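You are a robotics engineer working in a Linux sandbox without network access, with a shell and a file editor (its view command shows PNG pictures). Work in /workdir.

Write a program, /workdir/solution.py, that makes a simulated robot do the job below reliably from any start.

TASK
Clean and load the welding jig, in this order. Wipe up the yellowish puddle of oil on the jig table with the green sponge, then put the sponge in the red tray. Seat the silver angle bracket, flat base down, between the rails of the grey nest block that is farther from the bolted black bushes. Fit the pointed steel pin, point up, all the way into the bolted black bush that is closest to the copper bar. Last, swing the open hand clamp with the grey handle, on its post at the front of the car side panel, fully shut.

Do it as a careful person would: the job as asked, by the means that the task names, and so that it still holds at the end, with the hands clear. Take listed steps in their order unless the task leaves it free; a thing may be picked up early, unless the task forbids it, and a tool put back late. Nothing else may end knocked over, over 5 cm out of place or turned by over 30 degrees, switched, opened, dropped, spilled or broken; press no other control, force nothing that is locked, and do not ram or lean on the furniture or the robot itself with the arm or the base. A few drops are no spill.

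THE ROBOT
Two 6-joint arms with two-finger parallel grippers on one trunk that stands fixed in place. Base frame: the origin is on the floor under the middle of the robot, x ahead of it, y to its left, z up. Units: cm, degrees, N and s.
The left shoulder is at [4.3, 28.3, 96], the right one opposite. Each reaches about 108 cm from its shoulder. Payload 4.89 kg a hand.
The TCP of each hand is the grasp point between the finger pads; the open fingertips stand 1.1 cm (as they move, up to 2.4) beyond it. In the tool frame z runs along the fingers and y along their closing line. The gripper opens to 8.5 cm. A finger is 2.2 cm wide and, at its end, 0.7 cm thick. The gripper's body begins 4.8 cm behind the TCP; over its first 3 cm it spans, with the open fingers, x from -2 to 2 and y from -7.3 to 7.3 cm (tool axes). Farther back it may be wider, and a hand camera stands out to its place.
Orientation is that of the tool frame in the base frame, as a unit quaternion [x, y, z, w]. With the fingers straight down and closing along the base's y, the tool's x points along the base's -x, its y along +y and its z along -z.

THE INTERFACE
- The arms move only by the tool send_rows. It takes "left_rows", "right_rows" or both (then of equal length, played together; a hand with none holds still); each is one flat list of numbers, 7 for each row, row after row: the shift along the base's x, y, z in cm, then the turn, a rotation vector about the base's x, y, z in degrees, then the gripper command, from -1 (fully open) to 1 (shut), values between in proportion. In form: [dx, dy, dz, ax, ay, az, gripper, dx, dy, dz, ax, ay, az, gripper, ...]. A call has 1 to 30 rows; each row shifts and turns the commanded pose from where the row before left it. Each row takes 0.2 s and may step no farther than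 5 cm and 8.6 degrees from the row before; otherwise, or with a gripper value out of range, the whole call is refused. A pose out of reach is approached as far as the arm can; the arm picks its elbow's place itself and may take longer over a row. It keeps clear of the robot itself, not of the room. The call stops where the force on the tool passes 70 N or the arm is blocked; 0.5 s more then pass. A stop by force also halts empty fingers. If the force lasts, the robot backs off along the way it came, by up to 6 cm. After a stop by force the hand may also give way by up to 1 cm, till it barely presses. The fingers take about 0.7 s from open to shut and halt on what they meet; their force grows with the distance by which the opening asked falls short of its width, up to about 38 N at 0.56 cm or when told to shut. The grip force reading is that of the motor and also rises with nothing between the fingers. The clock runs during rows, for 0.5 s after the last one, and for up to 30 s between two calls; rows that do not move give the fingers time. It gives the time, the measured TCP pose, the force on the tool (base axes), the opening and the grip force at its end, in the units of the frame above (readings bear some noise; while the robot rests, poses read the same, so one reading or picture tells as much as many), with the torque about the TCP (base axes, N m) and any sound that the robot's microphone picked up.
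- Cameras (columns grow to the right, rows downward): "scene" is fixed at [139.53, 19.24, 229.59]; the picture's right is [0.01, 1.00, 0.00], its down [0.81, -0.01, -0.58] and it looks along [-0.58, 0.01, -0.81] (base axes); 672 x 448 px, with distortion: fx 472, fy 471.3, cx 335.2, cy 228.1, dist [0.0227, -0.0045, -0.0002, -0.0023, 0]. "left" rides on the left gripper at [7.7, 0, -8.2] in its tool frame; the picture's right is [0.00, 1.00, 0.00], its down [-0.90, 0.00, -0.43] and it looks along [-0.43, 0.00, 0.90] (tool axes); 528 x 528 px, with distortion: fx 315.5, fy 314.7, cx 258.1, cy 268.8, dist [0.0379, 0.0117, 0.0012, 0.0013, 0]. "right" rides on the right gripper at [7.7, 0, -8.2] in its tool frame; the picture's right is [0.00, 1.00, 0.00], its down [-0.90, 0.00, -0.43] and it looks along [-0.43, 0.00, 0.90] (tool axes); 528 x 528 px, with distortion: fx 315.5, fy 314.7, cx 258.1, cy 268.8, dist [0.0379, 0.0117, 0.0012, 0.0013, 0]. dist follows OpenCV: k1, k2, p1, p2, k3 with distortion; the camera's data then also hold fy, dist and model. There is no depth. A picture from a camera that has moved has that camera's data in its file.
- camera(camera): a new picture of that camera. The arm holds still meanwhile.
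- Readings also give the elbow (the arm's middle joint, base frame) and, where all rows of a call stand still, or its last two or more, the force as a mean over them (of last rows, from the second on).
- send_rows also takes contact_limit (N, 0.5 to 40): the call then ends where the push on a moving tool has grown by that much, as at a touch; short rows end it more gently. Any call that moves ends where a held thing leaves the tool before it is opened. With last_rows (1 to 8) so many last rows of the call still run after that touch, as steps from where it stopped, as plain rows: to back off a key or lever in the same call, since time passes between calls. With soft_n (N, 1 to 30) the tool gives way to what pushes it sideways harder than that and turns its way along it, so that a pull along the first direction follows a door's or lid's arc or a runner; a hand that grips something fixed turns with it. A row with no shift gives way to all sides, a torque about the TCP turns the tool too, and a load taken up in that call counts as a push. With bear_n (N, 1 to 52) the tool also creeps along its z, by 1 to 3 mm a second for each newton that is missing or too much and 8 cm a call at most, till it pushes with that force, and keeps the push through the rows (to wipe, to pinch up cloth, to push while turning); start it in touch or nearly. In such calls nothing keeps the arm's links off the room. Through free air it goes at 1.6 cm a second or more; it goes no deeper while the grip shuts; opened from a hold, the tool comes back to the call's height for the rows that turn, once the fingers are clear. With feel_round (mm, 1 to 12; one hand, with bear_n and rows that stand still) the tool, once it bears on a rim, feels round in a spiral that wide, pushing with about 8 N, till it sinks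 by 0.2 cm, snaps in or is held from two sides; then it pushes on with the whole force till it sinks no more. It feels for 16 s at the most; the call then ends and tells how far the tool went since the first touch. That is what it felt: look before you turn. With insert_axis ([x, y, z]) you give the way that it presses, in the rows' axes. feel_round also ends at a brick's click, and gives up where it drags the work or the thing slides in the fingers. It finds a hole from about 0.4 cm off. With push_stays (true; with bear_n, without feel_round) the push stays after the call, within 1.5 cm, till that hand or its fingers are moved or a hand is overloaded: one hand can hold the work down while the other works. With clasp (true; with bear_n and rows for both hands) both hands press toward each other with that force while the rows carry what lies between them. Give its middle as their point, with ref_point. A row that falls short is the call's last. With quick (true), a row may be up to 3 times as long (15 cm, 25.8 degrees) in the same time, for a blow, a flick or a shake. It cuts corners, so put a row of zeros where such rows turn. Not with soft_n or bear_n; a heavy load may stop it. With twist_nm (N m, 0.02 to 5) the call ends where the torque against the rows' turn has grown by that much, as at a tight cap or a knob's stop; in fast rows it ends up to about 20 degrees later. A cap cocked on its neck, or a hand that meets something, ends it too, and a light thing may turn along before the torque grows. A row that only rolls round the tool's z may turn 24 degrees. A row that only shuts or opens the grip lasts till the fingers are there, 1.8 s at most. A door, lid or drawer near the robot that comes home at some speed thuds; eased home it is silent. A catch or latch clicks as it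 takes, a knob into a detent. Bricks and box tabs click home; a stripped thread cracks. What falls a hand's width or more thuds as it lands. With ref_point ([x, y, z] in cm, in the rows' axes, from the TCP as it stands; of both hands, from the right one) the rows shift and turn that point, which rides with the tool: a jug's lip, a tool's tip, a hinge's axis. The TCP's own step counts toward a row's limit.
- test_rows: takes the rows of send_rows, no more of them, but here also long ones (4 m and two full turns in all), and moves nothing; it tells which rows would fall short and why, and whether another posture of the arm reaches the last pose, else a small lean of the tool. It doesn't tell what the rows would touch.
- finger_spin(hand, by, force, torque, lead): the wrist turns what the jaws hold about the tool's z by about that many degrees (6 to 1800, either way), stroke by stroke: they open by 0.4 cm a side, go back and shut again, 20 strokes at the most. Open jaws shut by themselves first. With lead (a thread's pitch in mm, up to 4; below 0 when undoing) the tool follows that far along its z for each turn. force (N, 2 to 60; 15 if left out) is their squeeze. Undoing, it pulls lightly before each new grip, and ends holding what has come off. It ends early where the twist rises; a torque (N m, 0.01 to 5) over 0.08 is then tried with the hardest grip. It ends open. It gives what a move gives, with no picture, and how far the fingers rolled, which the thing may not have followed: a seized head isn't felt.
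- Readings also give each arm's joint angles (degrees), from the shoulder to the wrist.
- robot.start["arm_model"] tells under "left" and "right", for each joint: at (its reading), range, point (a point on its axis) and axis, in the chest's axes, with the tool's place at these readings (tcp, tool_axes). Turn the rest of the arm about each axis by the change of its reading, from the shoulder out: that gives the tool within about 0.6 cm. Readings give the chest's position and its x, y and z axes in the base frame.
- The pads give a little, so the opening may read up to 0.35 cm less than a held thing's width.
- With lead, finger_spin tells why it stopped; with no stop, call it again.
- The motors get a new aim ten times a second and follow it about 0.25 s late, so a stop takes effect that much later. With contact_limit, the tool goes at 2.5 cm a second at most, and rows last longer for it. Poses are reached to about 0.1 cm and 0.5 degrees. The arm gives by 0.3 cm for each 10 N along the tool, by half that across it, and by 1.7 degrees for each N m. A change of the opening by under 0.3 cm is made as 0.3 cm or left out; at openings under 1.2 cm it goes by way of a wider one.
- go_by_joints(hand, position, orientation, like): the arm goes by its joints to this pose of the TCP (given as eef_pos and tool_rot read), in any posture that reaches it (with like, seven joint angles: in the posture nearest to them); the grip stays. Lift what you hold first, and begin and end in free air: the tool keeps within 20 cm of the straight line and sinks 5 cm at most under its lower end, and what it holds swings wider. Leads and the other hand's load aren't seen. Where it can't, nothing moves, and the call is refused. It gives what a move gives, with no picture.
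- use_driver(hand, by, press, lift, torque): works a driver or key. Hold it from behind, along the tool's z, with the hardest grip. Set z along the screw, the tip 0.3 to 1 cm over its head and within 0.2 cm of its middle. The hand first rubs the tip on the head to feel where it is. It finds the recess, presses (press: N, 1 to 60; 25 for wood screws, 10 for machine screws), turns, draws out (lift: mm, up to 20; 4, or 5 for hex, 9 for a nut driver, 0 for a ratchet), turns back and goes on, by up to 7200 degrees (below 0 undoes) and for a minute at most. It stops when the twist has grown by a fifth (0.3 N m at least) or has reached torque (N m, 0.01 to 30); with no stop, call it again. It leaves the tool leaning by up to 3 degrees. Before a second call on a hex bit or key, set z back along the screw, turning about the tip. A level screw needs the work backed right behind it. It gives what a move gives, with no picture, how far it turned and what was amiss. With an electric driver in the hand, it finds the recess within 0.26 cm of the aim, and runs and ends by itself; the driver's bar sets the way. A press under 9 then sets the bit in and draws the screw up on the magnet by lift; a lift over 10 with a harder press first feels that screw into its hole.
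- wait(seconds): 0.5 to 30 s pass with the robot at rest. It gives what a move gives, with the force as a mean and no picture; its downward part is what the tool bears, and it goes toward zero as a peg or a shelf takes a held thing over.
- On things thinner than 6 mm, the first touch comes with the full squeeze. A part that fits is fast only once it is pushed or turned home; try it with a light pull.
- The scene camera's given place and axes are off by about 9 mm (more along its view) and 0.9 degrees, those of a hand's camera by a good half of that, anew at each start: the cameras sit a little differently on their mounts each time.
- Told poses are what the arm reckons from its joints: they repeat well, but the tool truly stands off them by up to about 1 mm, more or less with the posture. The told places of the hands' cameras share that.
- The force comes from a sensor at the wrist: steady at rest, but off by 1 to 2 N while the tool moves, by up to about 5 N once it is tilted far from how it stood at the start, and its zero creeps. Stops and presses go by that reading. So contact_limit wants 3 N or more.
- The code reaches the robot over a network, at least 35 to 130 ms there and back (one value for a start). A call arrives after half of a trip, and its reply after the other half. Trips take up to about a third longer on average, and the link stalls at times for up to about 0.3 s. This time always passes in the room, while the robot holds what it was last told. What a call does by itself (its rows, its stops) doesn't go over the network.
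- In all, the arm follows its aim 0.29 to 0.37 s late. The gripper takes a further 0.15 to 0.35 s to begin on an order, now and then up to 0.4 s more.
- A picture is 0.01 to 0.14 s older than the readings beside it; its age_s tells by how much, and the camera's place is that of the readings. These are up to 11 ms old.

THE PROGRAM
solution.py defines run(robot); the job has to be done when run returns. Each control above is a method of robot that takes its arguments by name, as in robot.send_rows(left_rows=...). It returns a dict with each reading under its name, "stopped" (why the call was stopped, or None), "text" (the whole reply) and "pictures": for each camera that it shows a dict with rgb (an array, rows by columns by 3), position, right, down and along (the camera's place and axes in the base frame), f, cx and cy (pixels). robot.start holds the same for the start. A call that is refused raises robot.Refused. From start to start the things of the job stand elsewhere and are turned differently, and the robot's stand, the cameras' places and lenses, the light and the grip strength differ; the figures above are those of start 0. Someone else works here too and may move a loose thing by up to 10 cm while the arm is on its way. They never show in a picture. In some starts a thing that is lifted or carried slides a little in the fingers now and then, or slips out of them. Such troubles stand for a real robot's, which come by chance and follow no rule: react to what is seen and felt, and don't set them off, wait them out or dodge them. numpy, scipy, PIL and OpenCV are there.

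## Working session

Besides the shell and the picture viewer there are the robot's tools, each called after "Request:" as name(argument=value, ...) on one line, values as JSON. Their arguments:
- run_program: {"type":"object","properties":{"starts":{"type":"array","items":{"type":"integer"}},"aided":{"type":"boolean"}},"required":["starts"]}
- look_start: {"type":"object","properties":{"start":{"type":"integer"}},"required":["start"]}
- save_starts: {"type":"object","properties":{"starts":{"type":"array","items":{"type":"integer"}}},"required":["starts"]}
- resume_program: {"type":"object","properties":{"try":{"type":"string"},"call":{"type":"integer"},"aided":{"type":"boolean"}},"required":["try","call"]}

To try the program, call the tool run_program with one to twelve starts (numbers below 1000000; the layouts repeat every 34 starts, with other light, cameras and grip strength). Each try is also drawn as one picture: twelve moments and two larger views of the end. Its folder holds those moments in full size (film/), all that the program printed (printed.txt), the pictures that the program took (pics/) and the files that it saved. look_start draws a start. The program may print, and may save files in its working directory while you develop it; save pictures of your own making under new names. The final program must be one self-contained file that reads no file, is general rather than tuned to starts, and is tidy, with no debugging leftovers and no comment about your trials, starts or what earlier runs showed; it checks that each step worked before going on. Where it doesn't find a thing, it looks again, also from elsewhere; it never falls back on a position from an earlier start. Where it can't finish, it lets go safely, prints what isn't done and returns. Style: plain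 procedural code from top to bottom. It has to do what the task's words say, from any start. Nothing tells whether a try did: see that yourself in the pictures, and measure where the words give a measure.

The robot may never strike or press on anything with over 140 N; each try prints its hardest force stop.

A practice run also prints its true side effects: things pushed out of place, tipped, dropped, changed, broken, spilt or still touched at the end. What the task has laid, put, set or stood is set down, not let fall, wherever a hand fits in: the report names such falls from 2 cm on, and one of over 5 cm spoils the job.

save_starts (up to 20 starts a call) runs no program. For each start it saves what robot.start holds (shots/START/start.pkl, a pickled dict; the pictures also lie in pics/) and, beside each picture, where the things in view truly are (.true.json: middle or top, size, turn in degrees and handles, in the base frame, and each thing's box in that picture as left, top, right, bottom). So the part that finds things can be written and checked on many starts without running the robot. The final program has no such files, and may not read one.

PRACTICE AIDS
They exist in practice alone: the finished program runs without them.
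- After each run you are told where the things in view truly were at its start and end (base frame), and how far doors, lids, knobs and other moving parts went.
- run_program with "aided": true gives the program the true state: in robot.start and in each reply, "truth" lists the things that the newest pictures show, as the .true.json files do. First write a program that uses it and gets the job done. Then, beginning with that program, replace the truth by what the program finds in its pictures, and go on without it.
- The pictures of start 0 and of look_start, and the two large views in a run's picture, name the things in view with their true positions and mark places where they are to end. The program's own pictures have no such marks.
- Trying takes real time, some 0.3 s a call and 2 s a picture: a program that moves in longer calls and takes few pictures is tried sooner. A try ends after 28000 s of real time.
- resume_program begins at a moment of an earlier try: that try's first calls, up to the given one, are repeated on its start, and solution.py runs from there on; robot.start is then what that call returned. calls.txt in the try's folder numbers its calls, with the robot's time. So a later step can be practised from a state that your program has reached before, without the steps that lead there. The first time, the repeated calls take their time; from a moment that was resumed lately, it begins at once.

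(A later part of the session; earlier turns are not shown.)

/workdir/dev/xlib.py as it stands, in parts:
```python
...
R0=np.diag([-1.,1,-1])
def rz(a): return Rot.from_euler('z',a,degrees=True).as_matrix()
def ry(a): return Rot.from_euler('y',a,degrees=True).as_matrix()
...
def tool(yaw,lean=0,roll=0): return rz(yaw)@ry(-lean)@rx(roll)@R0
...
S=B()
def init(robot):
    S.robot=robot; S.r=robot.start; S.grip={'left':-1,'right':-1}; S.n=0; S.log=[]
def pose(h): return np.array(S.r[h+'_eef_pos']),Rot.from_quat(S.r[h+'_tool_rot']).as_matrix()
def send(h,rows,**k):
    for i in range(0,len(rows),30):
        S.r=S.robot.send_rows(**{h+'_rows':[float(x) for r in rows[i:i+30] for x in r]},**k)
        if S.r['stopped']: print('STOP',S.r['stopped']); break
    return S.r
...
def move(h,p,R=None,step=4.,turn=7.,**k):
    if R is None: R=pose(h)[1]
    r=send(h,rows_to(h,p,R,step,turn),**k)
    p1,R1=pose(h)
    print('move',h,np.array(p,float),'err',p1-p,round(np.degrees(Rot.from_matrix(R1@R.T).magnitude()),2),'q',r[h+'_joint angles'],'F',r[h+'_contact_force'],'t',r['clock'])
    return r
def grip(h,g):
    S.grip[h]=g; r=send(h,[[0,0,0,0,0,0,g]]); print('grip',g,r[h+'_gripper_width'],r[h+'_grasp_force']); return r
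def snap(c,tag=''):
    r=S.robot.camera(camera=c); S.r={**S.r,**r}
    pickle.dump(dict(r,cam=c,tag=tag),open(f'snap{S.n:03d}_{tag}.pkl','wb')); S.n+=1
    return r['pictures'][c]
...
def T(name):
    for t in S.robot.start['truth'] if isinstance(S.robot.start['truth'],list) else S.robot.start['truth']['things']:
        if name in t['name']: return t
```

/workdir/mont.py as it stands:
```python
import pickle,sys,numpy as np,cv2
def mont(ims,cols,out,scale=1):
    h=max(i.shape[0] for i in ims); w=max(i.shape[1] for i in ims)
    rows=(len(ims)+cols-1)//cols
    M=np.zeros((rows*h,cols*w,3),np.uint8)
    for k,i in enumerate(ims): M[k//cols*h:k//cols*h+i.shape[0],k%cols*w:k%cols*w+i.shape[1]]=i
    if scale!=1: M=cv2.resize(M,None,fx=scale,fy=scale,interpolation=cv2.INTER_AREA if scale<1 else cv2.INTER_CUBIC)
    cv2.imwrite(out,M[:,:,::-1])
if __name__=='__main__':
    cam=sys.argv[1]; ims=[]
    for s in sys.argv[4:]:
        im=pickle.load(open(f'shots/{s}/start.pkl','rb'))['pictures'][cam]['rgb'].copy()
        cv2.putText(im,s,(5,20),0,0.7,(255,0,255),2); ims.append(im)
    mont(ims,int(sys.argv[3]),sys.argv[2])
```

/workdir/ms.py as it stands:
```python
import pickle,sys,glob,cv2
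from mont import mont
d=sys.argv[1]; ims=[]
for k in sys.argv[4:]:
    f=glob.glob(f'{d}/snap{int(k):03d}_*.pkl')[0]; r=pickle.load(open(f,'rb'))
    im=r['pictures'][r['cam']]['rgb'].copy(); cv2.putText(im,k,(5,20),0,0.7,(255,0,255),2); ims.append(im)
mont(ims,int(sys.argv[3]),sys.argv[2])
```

View /workdir/v/a.png

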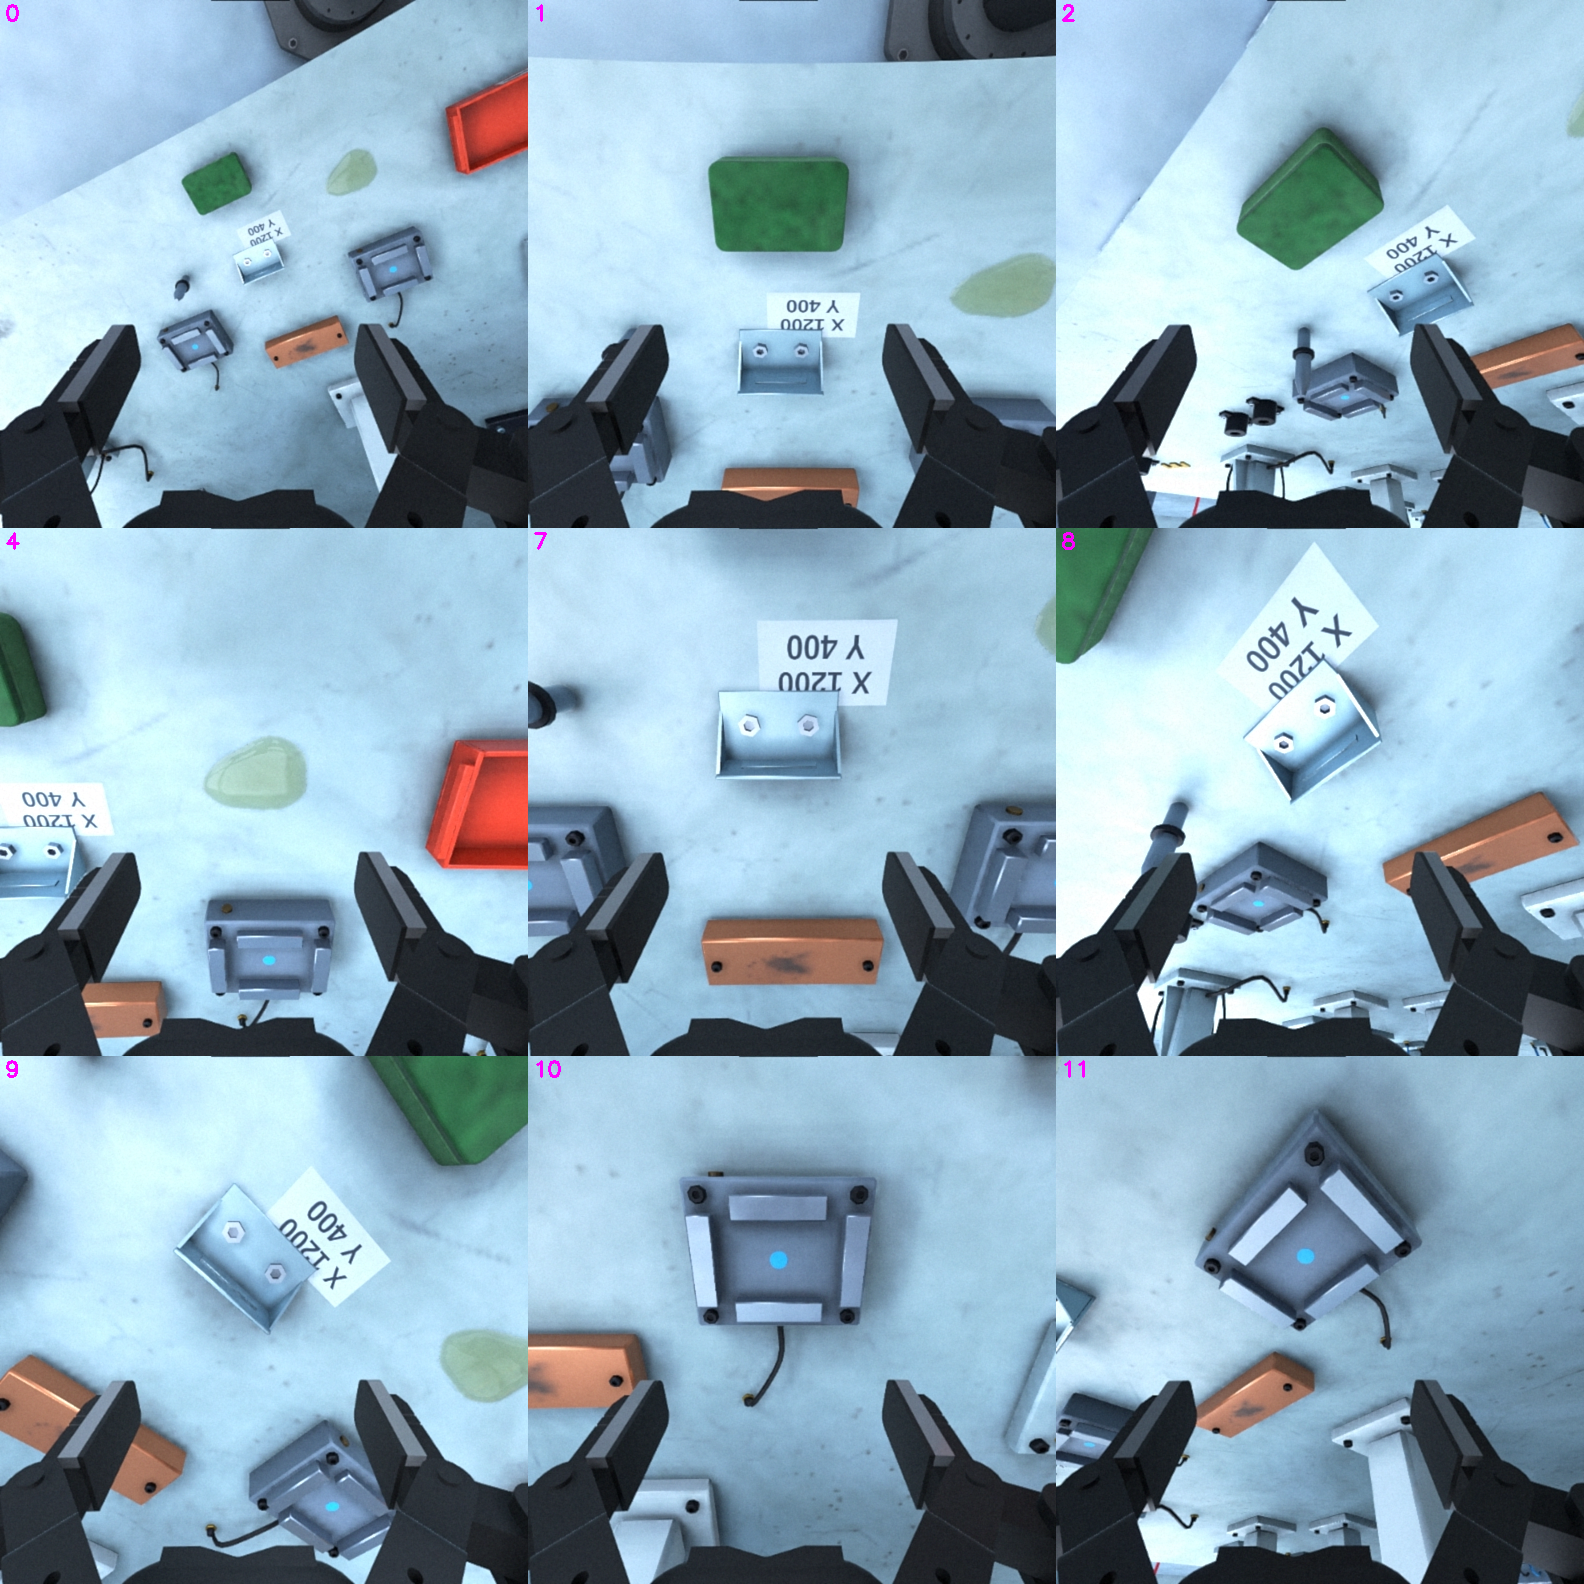

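View /workdir/v/b.png

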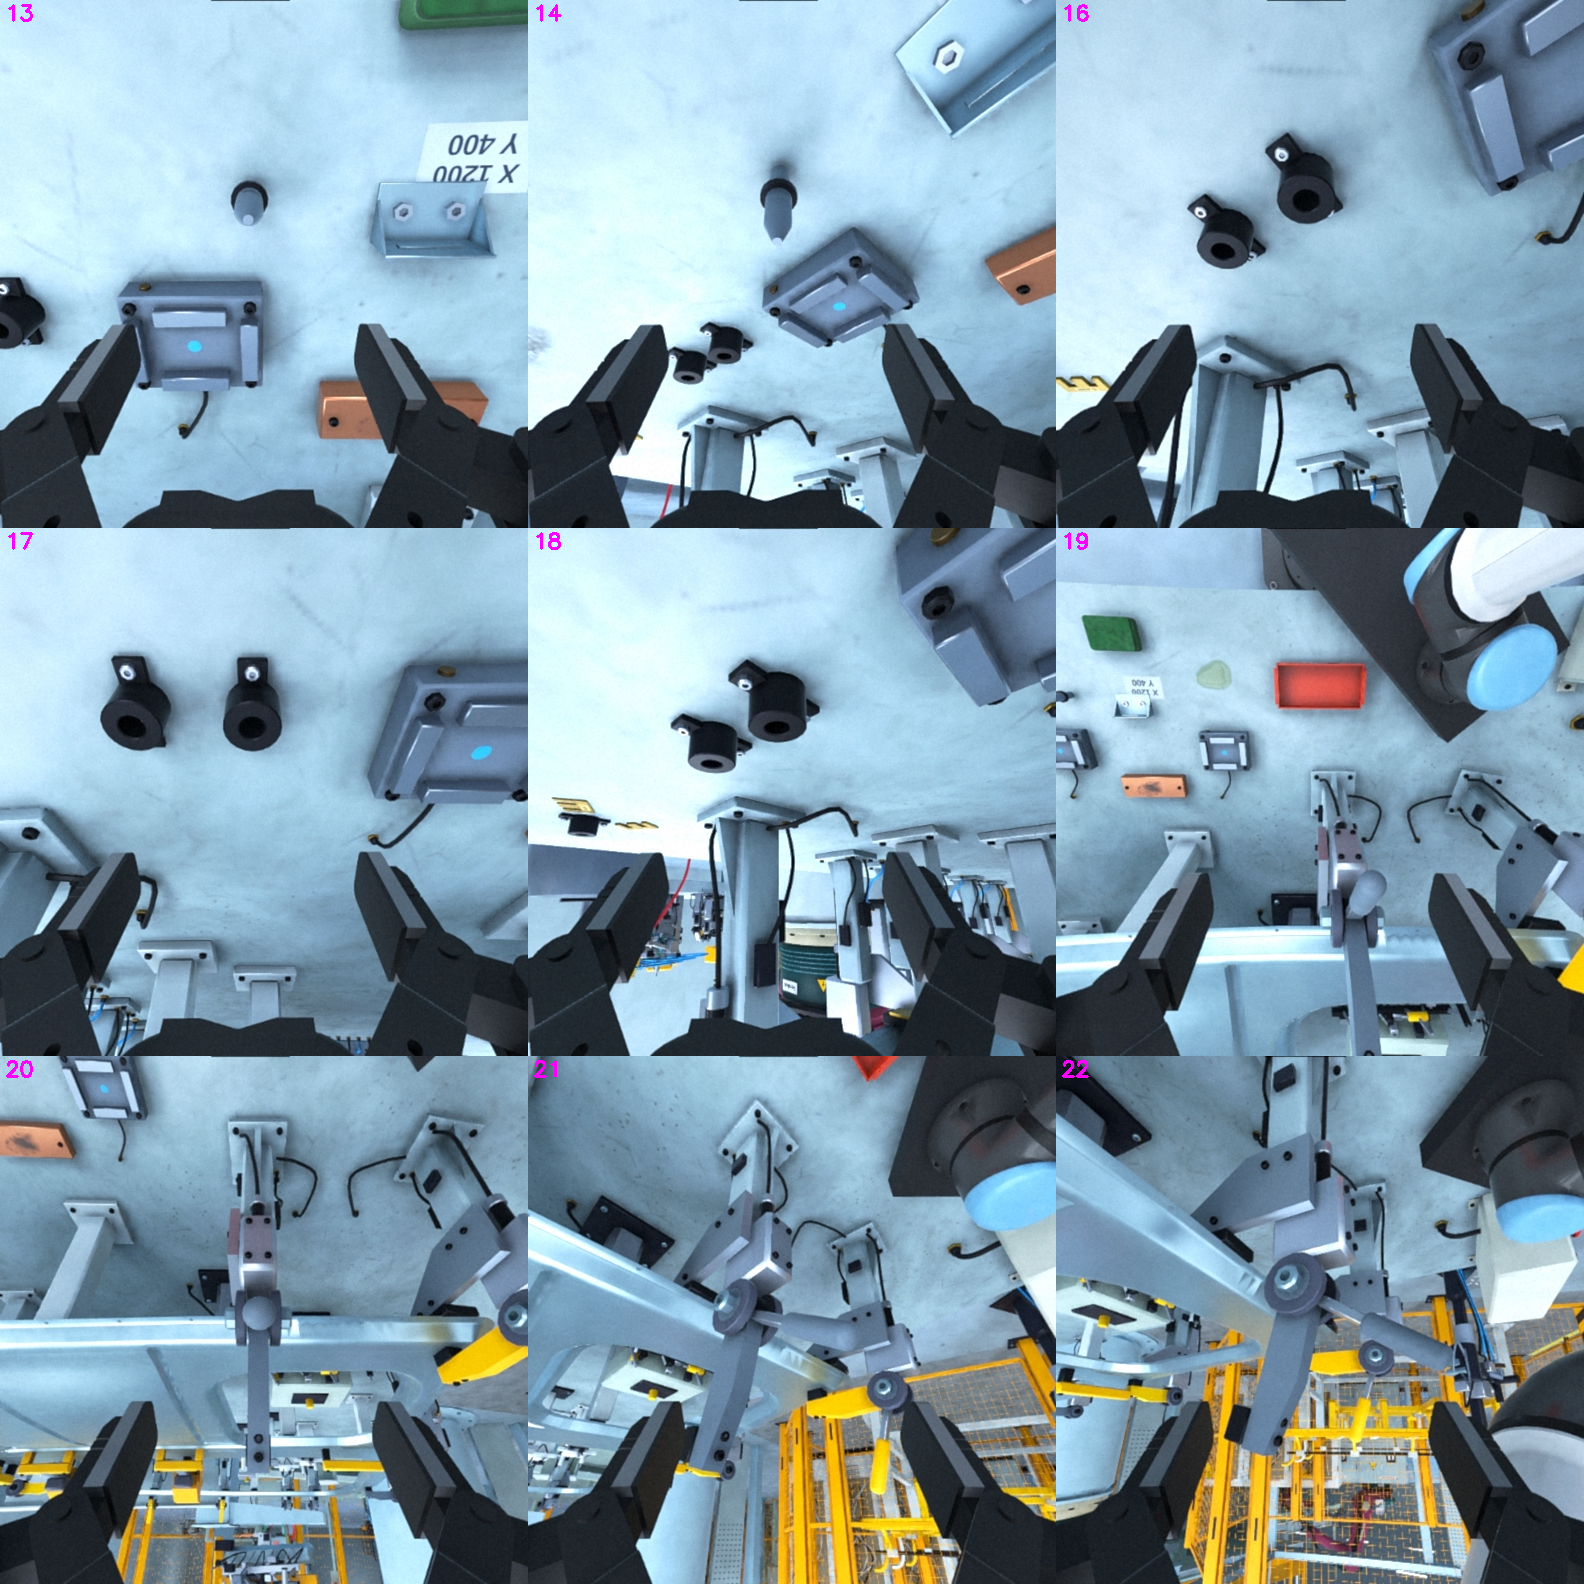

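```bash
cd /workdir; cat > off.py <<'E'
import pickle,glob,numpy as np,cv2
from scipy.spatial.transform import Rotation as Rot
from scipy.optimize import least_squares
from mont import mont
np.set_printoptions(precision=2,suppress=True,linewidth=170)
def load(d):
    out=[]
    for f in sorted(glob.glob(f'{d}/snap*.pkl')):
        r=pickle.load(open(f,'rb')); p=r['pictures'][r['cam']]; p['r']=r; p['tag']=r['tag']; p['cam']=r['cam']; out.append(p)
    return out
def frame(p,m):
    R=np.array([p['right'],p['down'],p['along']]).T; u,_,vt=np.linalg.svd(R); R=u@vt
    return np.array(p['position'])+R@m[:3], R@Rot.from_rotvec(m[3:],degrees=True).as_matrix()
def proj(p,m,X):
    c,R=frame(p,m); q=(np.atleast_2d(X)-c)@R; x,y=q[:,0]/q[:,2],q[:,1]/q[:,2]
    k1,k2,p1,p2,k3=p['dist']; r2=x*x+y*y; g=1+k1*r2+k2*r2*r2
    return np.c_[p['f']*(x*g+2*p1*x*y+p2*(r2+2*x*x))+p['cx'],p['fy']*(y*g+p1*(r2+2*y*y)+2*p2*x*y)+p['cy']]
def ray(p,m,uv):
    c,R=frame(p,m); K=np.array([[p['f'],0,p['cx']],[0,p['fy'],p['cy']],[0,0,1]])
    n=cv2.undistortPoints(np.array(uv,float).reshape(-1,1,2),K,np.array(p['dist'])).reshape(-1,2)
    d=np.c_[n,np.ones(len(n))]@R.T; return c,d/np.linalg.norm(d,axis=1)[:,None]
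def onz(p,m,uv,z):
    c,d=ray(p,m,uv); return c+d*((z-c[2])/d[:,2])[:,None]
def tri(obs,m):
    A=np.zeros((3,3)); b=np.zeros(3)
    for p,uv in obs:
        c,d=ray(p,m,uv); P=np.eye(3)-np.outer(d[0],d[0]); A+=P; b+=P@c
    return np.linalg.solve(A,b)
def ortho(p,m,o,ex,ey,w,h,s):
    a,b=np.meshgrid((np.arange(int(w*s))+.5)/s-w/2,(np.arange(int(h*s))+.5)/s-h/2)
    X=np.array(o)+a[...,None]*np.array(ex)+b[...,None]*np.array(ey)
    uv=proj(p,m,X.reshape(-1,3)).reshape(*a.shape,2).astype(np.float32)
    return cv2.remap(p['rgb'],uv[...,0],uv[...,1],cv2.INTER_CUBIC)
def dots(p):
    f=p['rgb'].astype(np.float32); s=(f[...,2]+f[...,1])/2-f[...,0]
    n,l,st,c=cv2.connectedComponentsWithStats((s>95).astype(np.uint8))
    return [c[i] for i in range(1,n) if 12<st[i,4]<900]
E
cat > t1.py <<'E'
from off import *
P=load('runs/003_start1')
N=[np.array([57.3,20.5,74]),np.array([82.7,-4.9,74])]
obs=[]
for i,p in enumerate(P):
    if p['cam']=='scene': continue
    h=p['cam']; r=p['r']; Rt=Rot.from_quat(r[h+'_tool_rot']).as_matrix()
    if i<3 or i==19: print(i,(np.array(p['position'])-r[h+'_eef_pos'])@Rt,p['age_s'],p['position'],p['right'])
    if h!='right': continue
    for uv in dots(p):
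        X=onz(p,np.zeros(6),uv,74)[0]; k=int(np.argmin([np.linalg.norm(X-n) for n in N]))
        if np.linalg.norm(X-N[k])<5: obs.append((p,k,uv,i))
def res(x): return np.concatenate([ (proj(p,x[:6],x[6+3*k:9+3*k])[0]-uv)*np.linalg.norm(x[6+3*k:9+3*k]-p['position'])/315*10 for p,k,uv,i in obs])
s=least_squares(res,np.r_[np.zeros(6),N[0],N[1]],loss='soft_l1',f_scale=.5)
print(s.x); 
for o,e in zip(obs,res(s.x).reshape(-1,2)): print(o[3],o[1],o[2],e)
np.save('m1.npy',s.x[:6])
E
python3 t1.py
```

```text
Traceback (most recent call last):
  File "/workdir/t1.py", line 7, in <module>
    h=p['cam']; r=p['r']; Rt=Rot.from_quat(r[h+'_tool_rot']).as_matrix()
                                           ~^^^^^^^^^^^^^^^
KeyError: 'right_tool_rot'
```

```bash
cd /workdir; python3 -c "
from off import *
P=load('runs/003_start1'); print(P[0]['r'].keys(), [k for k in P[0]])"
sed -i "s/^    h=p\['cam'\]; r=p.*/    h=p['cam']/; s/^    if i<3 or.*/    if i<3: print(p['age_s'],p['position'],repr(p['right']),p['right'].tolist(),p['position'].tolist())/" t1.py; python3 t1.py
```

```text
dict_keys(['stopped', 'text', 'taken', 'truth', 'pictures', 'cam', 'tag']) ['position', 'right', 'down', 'along', 'f', 'cx', 'cy', 'fy', 'dist', 'model', 'age_s', 'rgb', 'r', 'tag', 'cam']
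0.032 [ 42.72 -10.58 123.25] array([-0.34,  0.94,  0.  ]) [-0.339, 0.9408, 0.0024] [42.72, -10.58, 123.25]
0.053 [ 49.74 -16.53  95.4 ] array([-0.71,  0.71, -0.  ]) [-0.7083, 0.7059, -0.0046] [49.74, -16.53, 95.4]
0.042 [ 40.41 -12.72  91.98] array([-0.,  1., -0.]) [-0.002, 1.0, -0.0022] [40.41, -12.72, 91.98]
[ 0.4   0.02 -0.81 -0.38  0.25  0.2  57.26 20.54 74.07 85.53 -7.77 74.12]
0 0 [392.97 268.84] [-0.56 -0.01]
0 1 [194.6  346.24] [0.31 0.1 ]
2 1 [288.67 397.1 ] [-0.2  -0.13]
3 0 [225.95 491.05] [0.1  0.39]
4 0 [268.76 431.78] [-0.08 -0.48]
5 0 [415.35 335.99] [0.15 0.1 ]
5 1 [182.67 430.93] [ 0.93 -0.03]
7 1 [  1.47 356.97] [-6.56 -1.08]
8 1 [202.13 375.21] [0.1  0.01]
9 0 [331.81 450.13] [ 0.03 -0.11]
10 0 [250.36 203.57] [0.07 0.15]
11 0 [249.2  199.67] [0.07 0.04]
11 1 [ 33.21 388.28] [-0.09 -0.21]
12 0 [252.45 201.27] [0.01 0.08]
13 1 [194.32 345.92] [0.13 0.31]
14 1 [310.85 305.93] [-0.07  0.2 ]
15 1 [ 85.25 271.85] [0.08 0.21]
```

```bash
cd /workdir; cat >> off.py <<'E'
def grid(im,s,txt=''):
    im=im.copy(); h,w=im.shape[:2]
    for k in range(-20,21):
        x=int(round(w/2+k*s-.5)); y=int(round(h/2+k*s-.5))
        for j in range(-20,21):
            cv2.drawMarker(im,(x,int(round(h/2+j*s-.5))),(255,0,0) if j and k else (255,255,0),cv2.MARKER_CROSS,5,1)
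    cv2.putText(im,txt,(5,20),0,0.7,(255,0,255),2); return im
def crop(p,X,m,half,size=528,gam=1):
    u,v=proj(p,m,X)[0]; k=size/(2*half)
    M=np.array([[k,0,size/2-k*u],[0,k,size/2-k*v]]); im=cv2.warpAffine(p['rgb'],M,(size,size),flags=cv2.INTER_CUBIC)
    return (255*(im/255.)**gam).astype(np.uint8)
E
cat > t2.py <<'E'
from off import *
P=load('runs/003_start1'); m=np.load('m1.npy')
U=np.array([1,-1,0])/2**.5; V=np.array([1,1,0])/2**.5; Z=np.array([0,0,1.])
n=np.array([57.26,20.54,74.07]); b=np.array([64.3,-2.1,71.2]); pin=np.array([72.8,-13.4,75]); bu=np.array([95.5,-20.5,74])
ims=[grid(ortho(P[10],m,n,-U,V,13.2,13.2,40),40,'nest z74'),crop(P[11],n,m,115),crop(P[4],n,m,75),
 grid(ortho(P[7],m,b,-U,V,13.2,13.2,40),40,'br z71.2'),crop(P[8],b+Z,m,80),crop(P[9],b+Z,m,80),
 grid(ortho(P[2],m,pin,[0,1,0],-Z,13.2,13.2,40),40,'pin'),crop(P[14],pin,m,55,gam=.7),crop(P[18],bu,m,60,gam=.5)]
mont(ims,3,'v/a.png')
E
python3 t2.py
```

```text
(no output)
```

View /workdir/v/a.png

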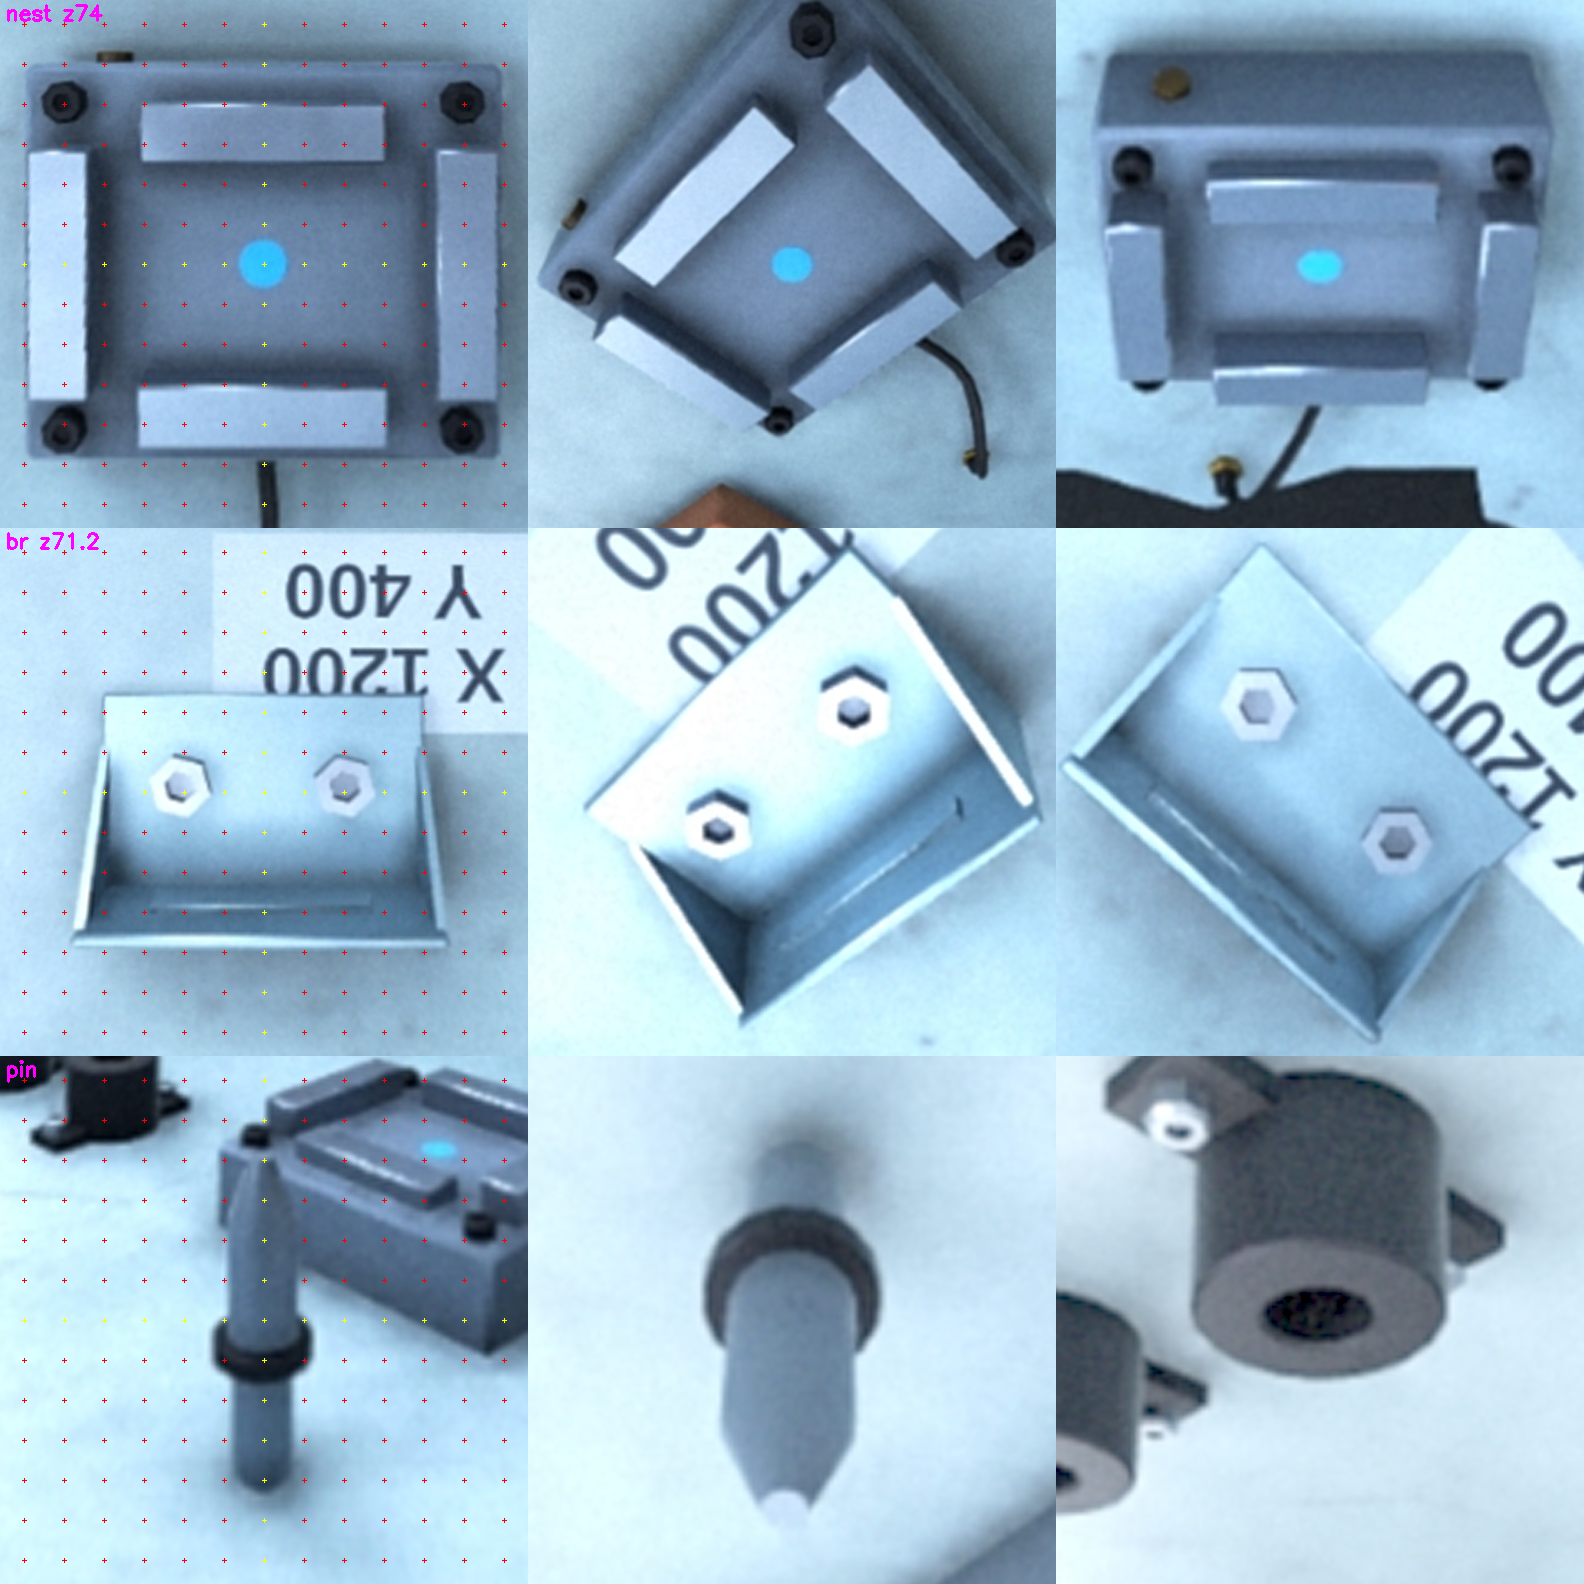

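```bash
cd /workdir; cat >> dev/xlib.py <<'E'
def gw(w): return 1-2*w/8.5
def ext(w): return 1.1+np.sqrt(32.66-(w/2-.55)**2)-4.355
def TT():
    r=S.robot.camera(camera='scene'); out={t['name']:t for t in r['truth']}
    r=S.robot.camera(camera='right'); out.update({t['name']:t for t in r['truth']})
    return out
E
cat > dev/e2.py <<'E'
def run(robot):
    init(robot); h='right'
    Z=np.array([0,0,1.])
    sp=np.array(T('sponge')['centre']); yaw=T('tray')['yaw']
    U=rz(yaw)[:,0]; V=rz(yaw)[:,1]
    oil=sp+8.5*V-18*U; oil[2]=71
    R=tool(yaw)
    move(h,sp+15*Z,R)
    for k in range(3):
        send(h,[[0,0,0,0,0,0,-1]]); print(pose(h)[0],S.r['right_tool_rot'])
    for k in range(3): move(h,sp+15*Z,R)
    snap(h,'sp')
    move(h,[*sp[:2],74.3],R)
    for w in (6.0,5.5,5.0,4.5): grip(h,gw(w))
    snap(h,'held')
    move(h,[*sp[:2],77],R)
    move(h,oil+16*Z-6*U*-1,R); snap(h,'oil0')
    for k in range(3):
        a=oil-6*V
        move(h,a+5*Z,R)
        r=move(h,a+2*Z,R,step=.4,contact_limit=4); print(r['text'][:200])
        rows=[[*(V*1),0,0,0,S.grip[h]]]*12
        r=send(h,rows,bear_n=6); print(r['text'][:400],pose(h)[0],r['right_contact_force'],r['right_gripper_width'],r['right_grasp_force'])
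        snap(h,'wiped')
        move(h,pose(h)[0]+4*Z,R)
        move(h,oil+16*Z+6*U,R); snap(h,'oil1')
    tr=np.array(T('tray')['centre'])
    move(h,[*tr[:2],82],R); snap(h,'tray')
    move(h,[*tr[:2],76.5],R)
    r=move(h,[*tr[:2],73.5],R,step=.4,contact_limit=3)
    grip(h,gw(6.8)); move(h,[*tr[:2],84],R); grip(h,-1); snap(h,'intray')
    br=np.array(T('bracket')['centre']); wall=br+2.4*V
    zt=74.6-1.6+2.43
    move(h,[*wall[:2],84],R); grip(h,gw(3)); snap(h,'br')
    move(h,[*wall[:2],zt],R); snap(h,'br'); grip(h,gw(1.3)); grip(h,1); snap(h,'brheld')
    move(h,[*wall[:2],zt+5.5],R); snap(h,'brheld')
    ne=np.array(T('nest')['top'])+2.4*V
    move(h,[*ne[:2],zt+5.5],R); move(h,[*ne[:2],zt+4.5],R); snap(h,'overnest')
    r=move(h,[*ne[:2],zt+2],R,step=.3,contact_limit=5); snap(h,'innest')
    grip(h,gw(2.5)); move(h,[*ne[:2],88],R); grip(h,-1); snap(h,'seated')
    pin=np.array(T('locating')['centre']); bu=np.array(T('bush')['top'])
    R=rz(28)@ry(-40)@R0@rz(180)
    move(h,[*pin[:2],92],tool(-100,0)); move(h,[*pin[:2],90],R); snap(h,'pin')
    g=np.array([*pin[:2],76.2])-1.0*R[:,2]
    grip(h,gw(5)); move(h,g+5*Z,R); snap(h,'pin'); move(h,g,R); snap(h,'pin'); grip(h,gw(2.4)); grip(h,1); snap(h,'pinheld')
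    move(h,g+6*Z,R); snap(h,'pinheld')
    d=np.array([*(bu-pin)[:2],0]); move(h,g+d+6*Z,R);  move(h,g+d+3.6*Z,R); snap(h,'overbush')
    r=move(h,g+d-1*Z,R,step=.3,contact_limit=5); snap(h,'inbush')
    grip(h,gw(4)); move(h,g+d+7*Z,R); snap(h,'pinin')
    move(h,[60,-25,105],R)
    h='left'
    c=T('middle hand'); pv=np.array(c['pivot']); hd=np.array(c['handles'][0]); ax=np.array(c['axis']); ax/=np.linalg.norm(ax)
    e=(hd-pv)/np.linalg.norm(hd-pv)
    R=tool(yaw+90,56)
    move(h,hd+e*10,R); snap(h,'cl'); move(h,hd,R); snap(h,'cl'); grip(h,gw(4)); grip(h,1)
    for k in range(9):
        Q=Rot.from_rotvec(-ax*np.radians(4.3)).as_matrix(); p,Rc=pose(h); rows=[]
        for j in range(2):
            q=pv+Q@(p-pv); rows.append([*(q-p),*(-ax*4.3),1]); p=q
        r=send(h,rows); print(k,r['left_contact_force'],r['left_moment'],[l for l in r['text'].split('\n') if 'ound' in l or 'click' in l],[t['now'] for t in r['truth'] if 'middle hand' in t['name']])
    snap(h,'shut'); grip(h,-1); p,Rc=pose(h); move(h,p-Rc[:,2]*10); snap(h,'shut'); snap('scene','end')
E
cat dev/xlib.py dev/e2.py > solution.py
```

```text
(no output)
```

Request:
run_program(starts=[1], aided=true)

```text
start 1: the program ran to its end; ended at 121 s after 107 calls; force stops 0; side effects: none; picture: runs/004_start1/film.png
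truly, at the start (base frame, cm): scouring sponge middle [53.7, -12.7, 72.6]; shim tray middle [29.0, 26.2, 72.5], turned -45.0 degrees; gusset bracket middle [64.3, -2.1, 72.8], turned -45.0 degrees; left bracket nest top [57.3, 20.5, 74.0], turned -45.0 degrees; locating pin middle [72.8, -13.4, 75.0], turned -45.0 degrees; left pin bush top [95.5, -20.5, 71.0], turned -45.0 degrees; front middle hand clamp middle [45.2, 48.1, 125.0], turned to 75.0 degrees (shut 0.0, open 75.0)
truly, at the end (base frame, cm): scouring sponge middle [29.1, 26.2, 73.0]; shim tray middle [29.0, 26.2, 72.5], turned -45.0 degrees; gusset bracket middle [57.4, 20.5, 76.4], turned -45.0 degrees; left bracket nest top [57.3, 20.5, 74.0], turned -45.0 degrees; locating pin middle [95.5, -20.5, 75.0], turned -41.0 degrees; left pin bush top [95.5, -20.5, 71.0], turned -45.0 degrees; front middle hand clamp middle [50.4, 53.2, 119.5], turned to -0.0 degrees (shut 0.0, open 75.0); front left hand clamp middle [23.8, 80.0, 119.4], turned to -0.0 degrees (shut 0.0, open 75.0)
truly, parts that move: front middle hand clamp turns from 0 (shut) to 75 (open) degrees: 75 at the start, -0 to 75 on the way, -0 at the end; front left hand clamp turns from 0 (shut) to 75 (open) degrees: -0 at the start, -0 to -0 on the way, -0 at the end
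0.02 q [12.5, 35.8, 0.0, 75.5, 111.3, 90.0, 112.5] F [1.1, -0.5, -0.4] t 78.9
move right [ 72.8 -13.4  90. ] err [-0.08  0.13  0.03] 0.14 q [8.5, 31.6, 0.0, 107.8, 177.7, 77.6, 164.9] F [0.1, 0.0, 0.8] t 81.7
grip -0.17647058823529416 5.04 0.1
move right [ 72.23 -13.7   81.97] err [-0.  0.  0.] 0.05 q [8.1, 40.5, 0.0, 109.7, 188.4, 77.4, 164.5] F [-0.3, 0.1, 0.1] t 84.5
move right [ 72.23 -13.7   76.97] err [ 0.02  0.06 -0.04] 0.11 q [8.2, 46.9, 0.0, 108.8, 193.9, 77.4, 164.6] F [0.1, 0.6, -0.1] t 85.7
grip 0.43529411764705883 2.56 2.8
grip 1 2.56 23.9
move right [ 72.23 -13.7   82.97] err [ 0.07  0.   -0.05] 0.24 q [8.1, 39.3, 0.0, 109.6, 187.1, 77.5, 164.4] F [0.7, 0.5, -0.7] t 90.1
move right [ 94.93 -20.8   82.97] err [-0.11  0.04 -0.02] 0.45 q [0.3, 57.3, 0.0, 69.6, 163.7, 72.3, 158.0] F [-0.2, 0.0, -1.1] t 92.1
move right [ 94.93 -20.8   80.57] err [ 0.08 -0.04  0.07] 0.26 q [0.5, 59.5, 0.0, 68.9, 165.1, 73.0, 158.3] F [0.0, 0.6, -0.8] t 93.0
STOP stopped in row 4 (right hand): the force on the tool changed by as much as was asked; the commanded pose now lies on the row's line, as far along as the tool got
move right [ 94.93 -20.8   75.97] err [0.07 0.01 4.05] 0.26 q [0.4, 60.0, 0.0, 68.9, 165.5, 72.9, 158.3] F [-0.2, 0.2, -0.7] t 94.5
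grip 0.05882352941176472 3.99 0.0
move right [ 94.93 -20.8   83.97] err [-0.07 -0.03 -0.04] 0.37 q [0.2, 56.5, 0.0, 69.5, 162.8, 72.2, 158.0] F [0.3, 0.2, -0.2] t 96.9
move right [ 60. -25. 105.] err [ 0.   -0.06  0.  ] 0.15 q [-5.5, -3.1, 0.0, 124.9, 156.7, 69.1, 153.1] F [0.4, -0.2, -0.7] t 100.0
move left [ 31.03  33.83 131.09] err [-0.09 -0.06  0.04] 0.22 q [31.7, -37.7, 0.0, 110.3, 91.8, 143.7, 66.8] F [2.7, -1.3, 0.1] t 102.9
move left [ 36.9  39.7 125.5] err [-0.01  0.12 -0.04] 0.33 q [9.7, -40.1, 0.0, 124.4, 125.0, 132.8, 38.1] F [0.5, -1.3, 1.0] t 104.3
grip 0.05882352941176472 4.03 0.0
grip 1 3.13 26.3
0 [-3.0, -3.9, -1.9] [0.07, 0.37, 0.5] [] [66.7]
1 [-3.1, -1.9, -2.1] [0.01, 0.42, 0.21] [] [58.0]
2 [-3.0, -2.0, -1.1] [-0.07, 0.32, -0.18] [] [49.4]
3 [-4.4, -1.0, -1.7] [-0.12, 0.26, -0.12] [] [40.8]
4 [-1.6, -1.8, -1.2] [-0.1, -0.02, -0.33] [] [32.2]
5 [-3.0, -2.1, 0.7] [-0.1, 0.17, -0.18] [] [23.7]
6 [-1.4, -2.5, 1.0] [0.04, 0.19, 0.05] [] [14.7]
7 [3.2, 3.3, 1.5] [-0.35, 0.23, -0.15] [] [5.4]
8 [-13.7, -11.1, 9.0] [0.63, -0.9, -0.02] ['heard: click'] [-0.0]
grip -1 8.53 0.1
move left [ 51.09  53.87 140.54] err [ 0.09  0.04 -1.46] 0.82 q [-33.5, 31.0, 0.0, 2.1, 12.6, 86.2, 10.5] F [-1.0, 0.5, 0.5] t 121.2
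```

```bash
cd /workdir; head -c 7000 runs/004_start1/printed.txt | cut -c1-210 | grep -v "^left_" | head -80; ls runs/004_start1 | tr '\n' ' '; python3 ms.py runs/004_start1 v/a.png 4 1 2 3 4 6 9 10 12 14 15 16 17; python3 ms.py runs/004_start1 v/b.png 4 18 19 20 21 23 24 25 26 27 28 29 30; python3 -c "
import cv2
for n in 'ab':
    i=cv2.imread(f'v/{n}.png'); cv2.imwrite(f'v/{n}.png',cv2.resize(i,None,fx=.7,fy=.7,interpolation=cv2.INTER_AREA))"
```

```text
move right [ 53.7 -12.7  87.6] err [-0.02  0.07  0.03] 0.22 q [17.8, 18.9, 0.0, 109.5, 128.3, 90.1, 62.6] F [0.5, 0.0, 0.3] t 3.9
[ 53.7  -12.67  87.6 ] [0.38, 0.925, -0.001, 0.0]
[ 53.7  -12.67  87.6 ] [0.38, 0.925, -0.001, 0.0]
[ 53.7  -12.67  87.6 ] [0.38, 0.925, -0.001, 0.0]
move right [ 53.7 -12.7  87.6] err [0.   0.03 0.  ] 0.31 q [17.8, 18.9, 0.0, 109.7, 128.5, 90.1, 63.1] F [0.0, 0.0, 0.4] t 7.4
move right [ 53.7 -12.7  87.6] err [0.   0.02 0.  ] 0.4 q [17.6, 18.7, 0.0, 110.0, 129.1, 89.8, 62.9] F [0.3, 0.2, 0.0] t 8.3
move right [ 53.7 -12.7  87.6] err [-0.03 -0.06 -0.01] 0.35 q [17.7, 18.8, 0.0, 109.8, 128.6, 90.1, 62.5] F [-0.1, -0.1, -0.4] t 9.2
move right [ 53.7 -12.7  74.3] err [ 0.05 -0.01 -0.01] 0.38 q [17.6, 33.3, 0.0, 114.2, 147.4, 89.8, 62.8] F [0.8, -0.5, 0.4] t 10.8
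grip -0.41176470588235303 6.11 1.8
grip -0.2941176470588236 5.56 4.9
grip -0.17647058823529416 5.17 5.4
grip -0.05882352941176472 4.77 6.8
move right [ 53.7 -12.7  77. ] err [ 0.01 -0.03 -0.15] 0.49 q [17.7, 30.1, 0.0, 113.7, 143.6, 90.2, 62.5] F [0.7, -0.7, -0.7] t 18.5
move right [51.23  1.8  87.  ] err [-0.05  0.06  0.  ] 0.28 q [31.9, 27.3, 0.0, 97.8, 125.1, 90.0, 77.2] F [0.4, 0.1, -0.8] t 20.1
move right [42.74  1.8  76.  ] err [ 0.01 -0.02  0.06] 0.43 q [36.4, 32.0, 0.0, 112.3, 144.7, 89.9, 81.2] F [0.2, -0.5, 0.5] t 21.7
STOP stopped in row 6 (right hand): the force on the tool changed by as much as was asked; the commanded pose now lies on the row's line, as far along as the tool got
move right [42.74  1.8  73.  ] err [0.07 0.02 1.63] 0.31 q [36.5, 33.9, 0.0, 111.9, 145.7, 90.1, 81.7] F [0.4, -0.4, 2.2] t 23.6
clock: 23.6
clock: 26.7
right_eef_pos: [51.29, 10.23, 74.2]
right_tool_rot: [0.385, 0.923, -0.002, 0.0]
right_contact_force: [51.29 10.23 74.2 ] [-1.6, -1.8, 5.1] 4.72 6.8
move right [51.29 10.23 78.2 ] err [-0.02  0.02 -0.17] 0.34 q [37.9, 41.4, 0.0, 89.5, 131.1, 89.9, 82.7] F [0.7, -0.1, -0.9] t 27.6
move right [51.23  1.8  87.  ] err [-0.02  0.04 -0.02] 0.31 q [31.8, 27.3, 0.0, 97.9, 125.3, 89.9, 77.1] F [0.3, -0.1, -0.2] t 29.2
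move right [42.74  1.8  76.  ] err [ 0.07 -0.02 -0.03] 0.25 q [36.4, 32.2, 0.0, 111.9, 144.0, 90.0, 81.2] F [1.2, -0.7, -0.3] t 30.8
STOP stopped in row 6 (right hand): the force on the tool changed by as much as was asked; the commanded pose now lies on the row's line, as far along as the tool got
move right [42.74  1.8  73.  ] err [0.03 0.02 1.64] 0.25 q [36.5, 33.8, 0.0, 112.0, 145.7, 90.0, 81.3] F [0.1, -0.6, 1.6] t 32.6
clock: 32.6
clock: 35.7
right_eef_pos: [51.2, 10.29, 74.26]
right_tool_rot: [0.381, 0.925, -0.002, -0.001]
right_contact_f [51.2  10.29 74.26] [-1.3, -2.3, 5.0] 4.72 6.8
move right [51.2  10.29 78.26] err [ 0.04 -0.02 -0.2 ] 0.45 q [37.9, 41.3, 0.0, 89.6, 131.2, 89.8, 83.2] F [0.4, -0.2, -0.7] t 36.8
move right [51.23  1.8  87.  ] err [ 0.01 -0.02 -0.02] 0.28 q [31.8, 27.3, 0.0, 97.8, 125.0, 90.1, 76.6] F [0.3, -0.6, -1.0] t 38.3
move right [42.74  1.8  76.  ] err [-0.02  0.04 -0.01] 0.31 q [36.4, 32.2, 0.0, 111.8, 143.8, 89.8, 81.6] F [0.8, -0.5, 0.2] t 40.0
STOP stopped in row 6 (right hand): the force on the tool changed by as much as was asked; the commanded pose now lies on the row's line, as far along as the tool got
move right [42.74  1.8  73.  ] err [-0.01  0.02  1.71] 0.46 q [36.4, 33.7, 0.0, 112.0, 145.5, 89.8, 81.7] F [0.5, 0.6, 1.5] t 41.8
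clock: 41.8
clock: 44.8
right_eef_pos: [51.22, 10.28, 74.26]
right_tool_rot: [0.385, 0.923, -0.002, -0.003]
right_contact_fo [51.22 10.28 74.26] [-1.2, -1.5, 5.2] 4.72 6.3
move right [51.22 10.28 78.26] err [ 0.    0.04 -0.26] 0.24 q [38.0, 41.5, 0.0, 89.5, 131.2, 90.1, 82.8] F [0.7, -0.1, -1.1] t 46.0
move right [51.23  1.8  87.  ] err [0.05 0.   0.07] 0.37 q [31.8, 27.2, 0.0, 98.0, 125.4, 90.0, 76.6] F [0.9, 0.1, 0.1] t 47.5
move right [29.  26.2 82. ] err [-0.13 -0.01  0.  ] 0.41 q [60.7, 41.3, 0.0, 82.4, 123.6, 89.9, 106.0] F [1.5, -0.3, -0.7] t 50.0
move right [29.  26.2 76.5] err [ 0.06  0.   -0.04] 0.25 q [60.6, 45.8, 0.0, 83.6, 129.5, 89.9, 105.4] F [0.8, -0.1, 0.1] t 51.2
STOP stopped in row 6 (right hand): the force on the tool changed by as much as was asked; the commanded pose now lies on the row's line, as far along as the tool got
move right [29.  26.2 73.5] err [0.07 0.   1.7 ] 0.25 q [60.5, 46.9, 0.0, 83.8, 130.8, 89.9, 105.4] F [0.9, 0.2, 1.2] t 53.0
grip -0.5999999999999999 6.8 0.0
move right [29.  26.2 84. ] err [-0.01 -0.02 -0.04] 0.25 q [60.6, 39.9, 0.0, 81.6, 121.4, 89.9, 105.4] F [0.9, 0.1, -0.9] t 55.5
grip -1 8.48 0.1
move right [66.  -0.4 84. ] err [-0.05  0.09  0.02] 0.51 q [24.1, 41.2, 0.0, 79.0, 119.9, 89.6, 68.9] F [1.2, -0.2, -0.2] t 60.0
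grip 0.2941176470588235 3.04 0.1
move right [66.   -0.4  75.43] err [-0.02  0.03  0.01] 0.12 q [24.2, 47.8, 0.0, 81.6, 129.5, 90.1, 69.3] F [1.0, 0.5, -0.6] t 63.2
grip 0.6941176470588235 1.32 0.0
grip 1 0.27 23.4
move right [66.   -0.4  80.93] err [-0.06 -0.06 -0.12] 0.31 q [24.2, 43.3, 0.0, 80.6, 124.0, 90.1, 69.5] F [0.8, 0.2, -2.0] t 67.3
move right [59.   22.2  80.93] err [-0.01  0.08  0.09] 0.25 q [41.3, 56.9, 0.0, 54.0, 110.9, 90.1, 86.1] F [0.7, -0.5, -1.7] t 69.3
move right [59.   22.2  79.93] err [ 0.03 -0.06 -0.03] 0.25 q [41.2, 57.4, 0.0, 54.7, 112.2, 90.1, 86.0] F [0.8, 0.2, -2.0] t 70.2
STOP stopped in row 3 (right hand): the force on the tool changed by as much as was asked; the commanded pose now lies on the row's line, as far along as the tool got
move right [59.   22.2  77.43] err [ 0.05 -0.05  2.23] 0.34 q [41.2, 57.6, 0.0, 54.7, 112.4, 90.2, 86.0] F [0.3, 0.8, 0.3] t 71.5
grip 0.4117647
calls.txt film film.png pics printed.txt snap000_sp.pkl snap001_held.pkl snap002_oil0.pkl snap003_wiped.pkl snap004_oil1.pkl snap005_wiped.pkl snap006_oil1.pkl snap007_wiped.pkl snap008_oil1.pkl snap009_tray.pkl snap010_intray.pkl snap011_br.pkl snap012_br.pkl snap013_brheld.pkl snap014_brheld.pkl snap015_overnest.pkl snap016_innest.pkl snap017_seated.pkl snap018_pin.pkl snap019_pin.pkl snap020_pin.pkl snap021_pinheld.pkl snap022_pinheld.pkl snap023_overbush.pkl snap024_inbush.pkl snap025_pinin.pkl snap026_cl.pkl snap027_cl.pkl snap028_shut.pkl snap029_shut.pkl snap030_end.pkl solution.py 
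```

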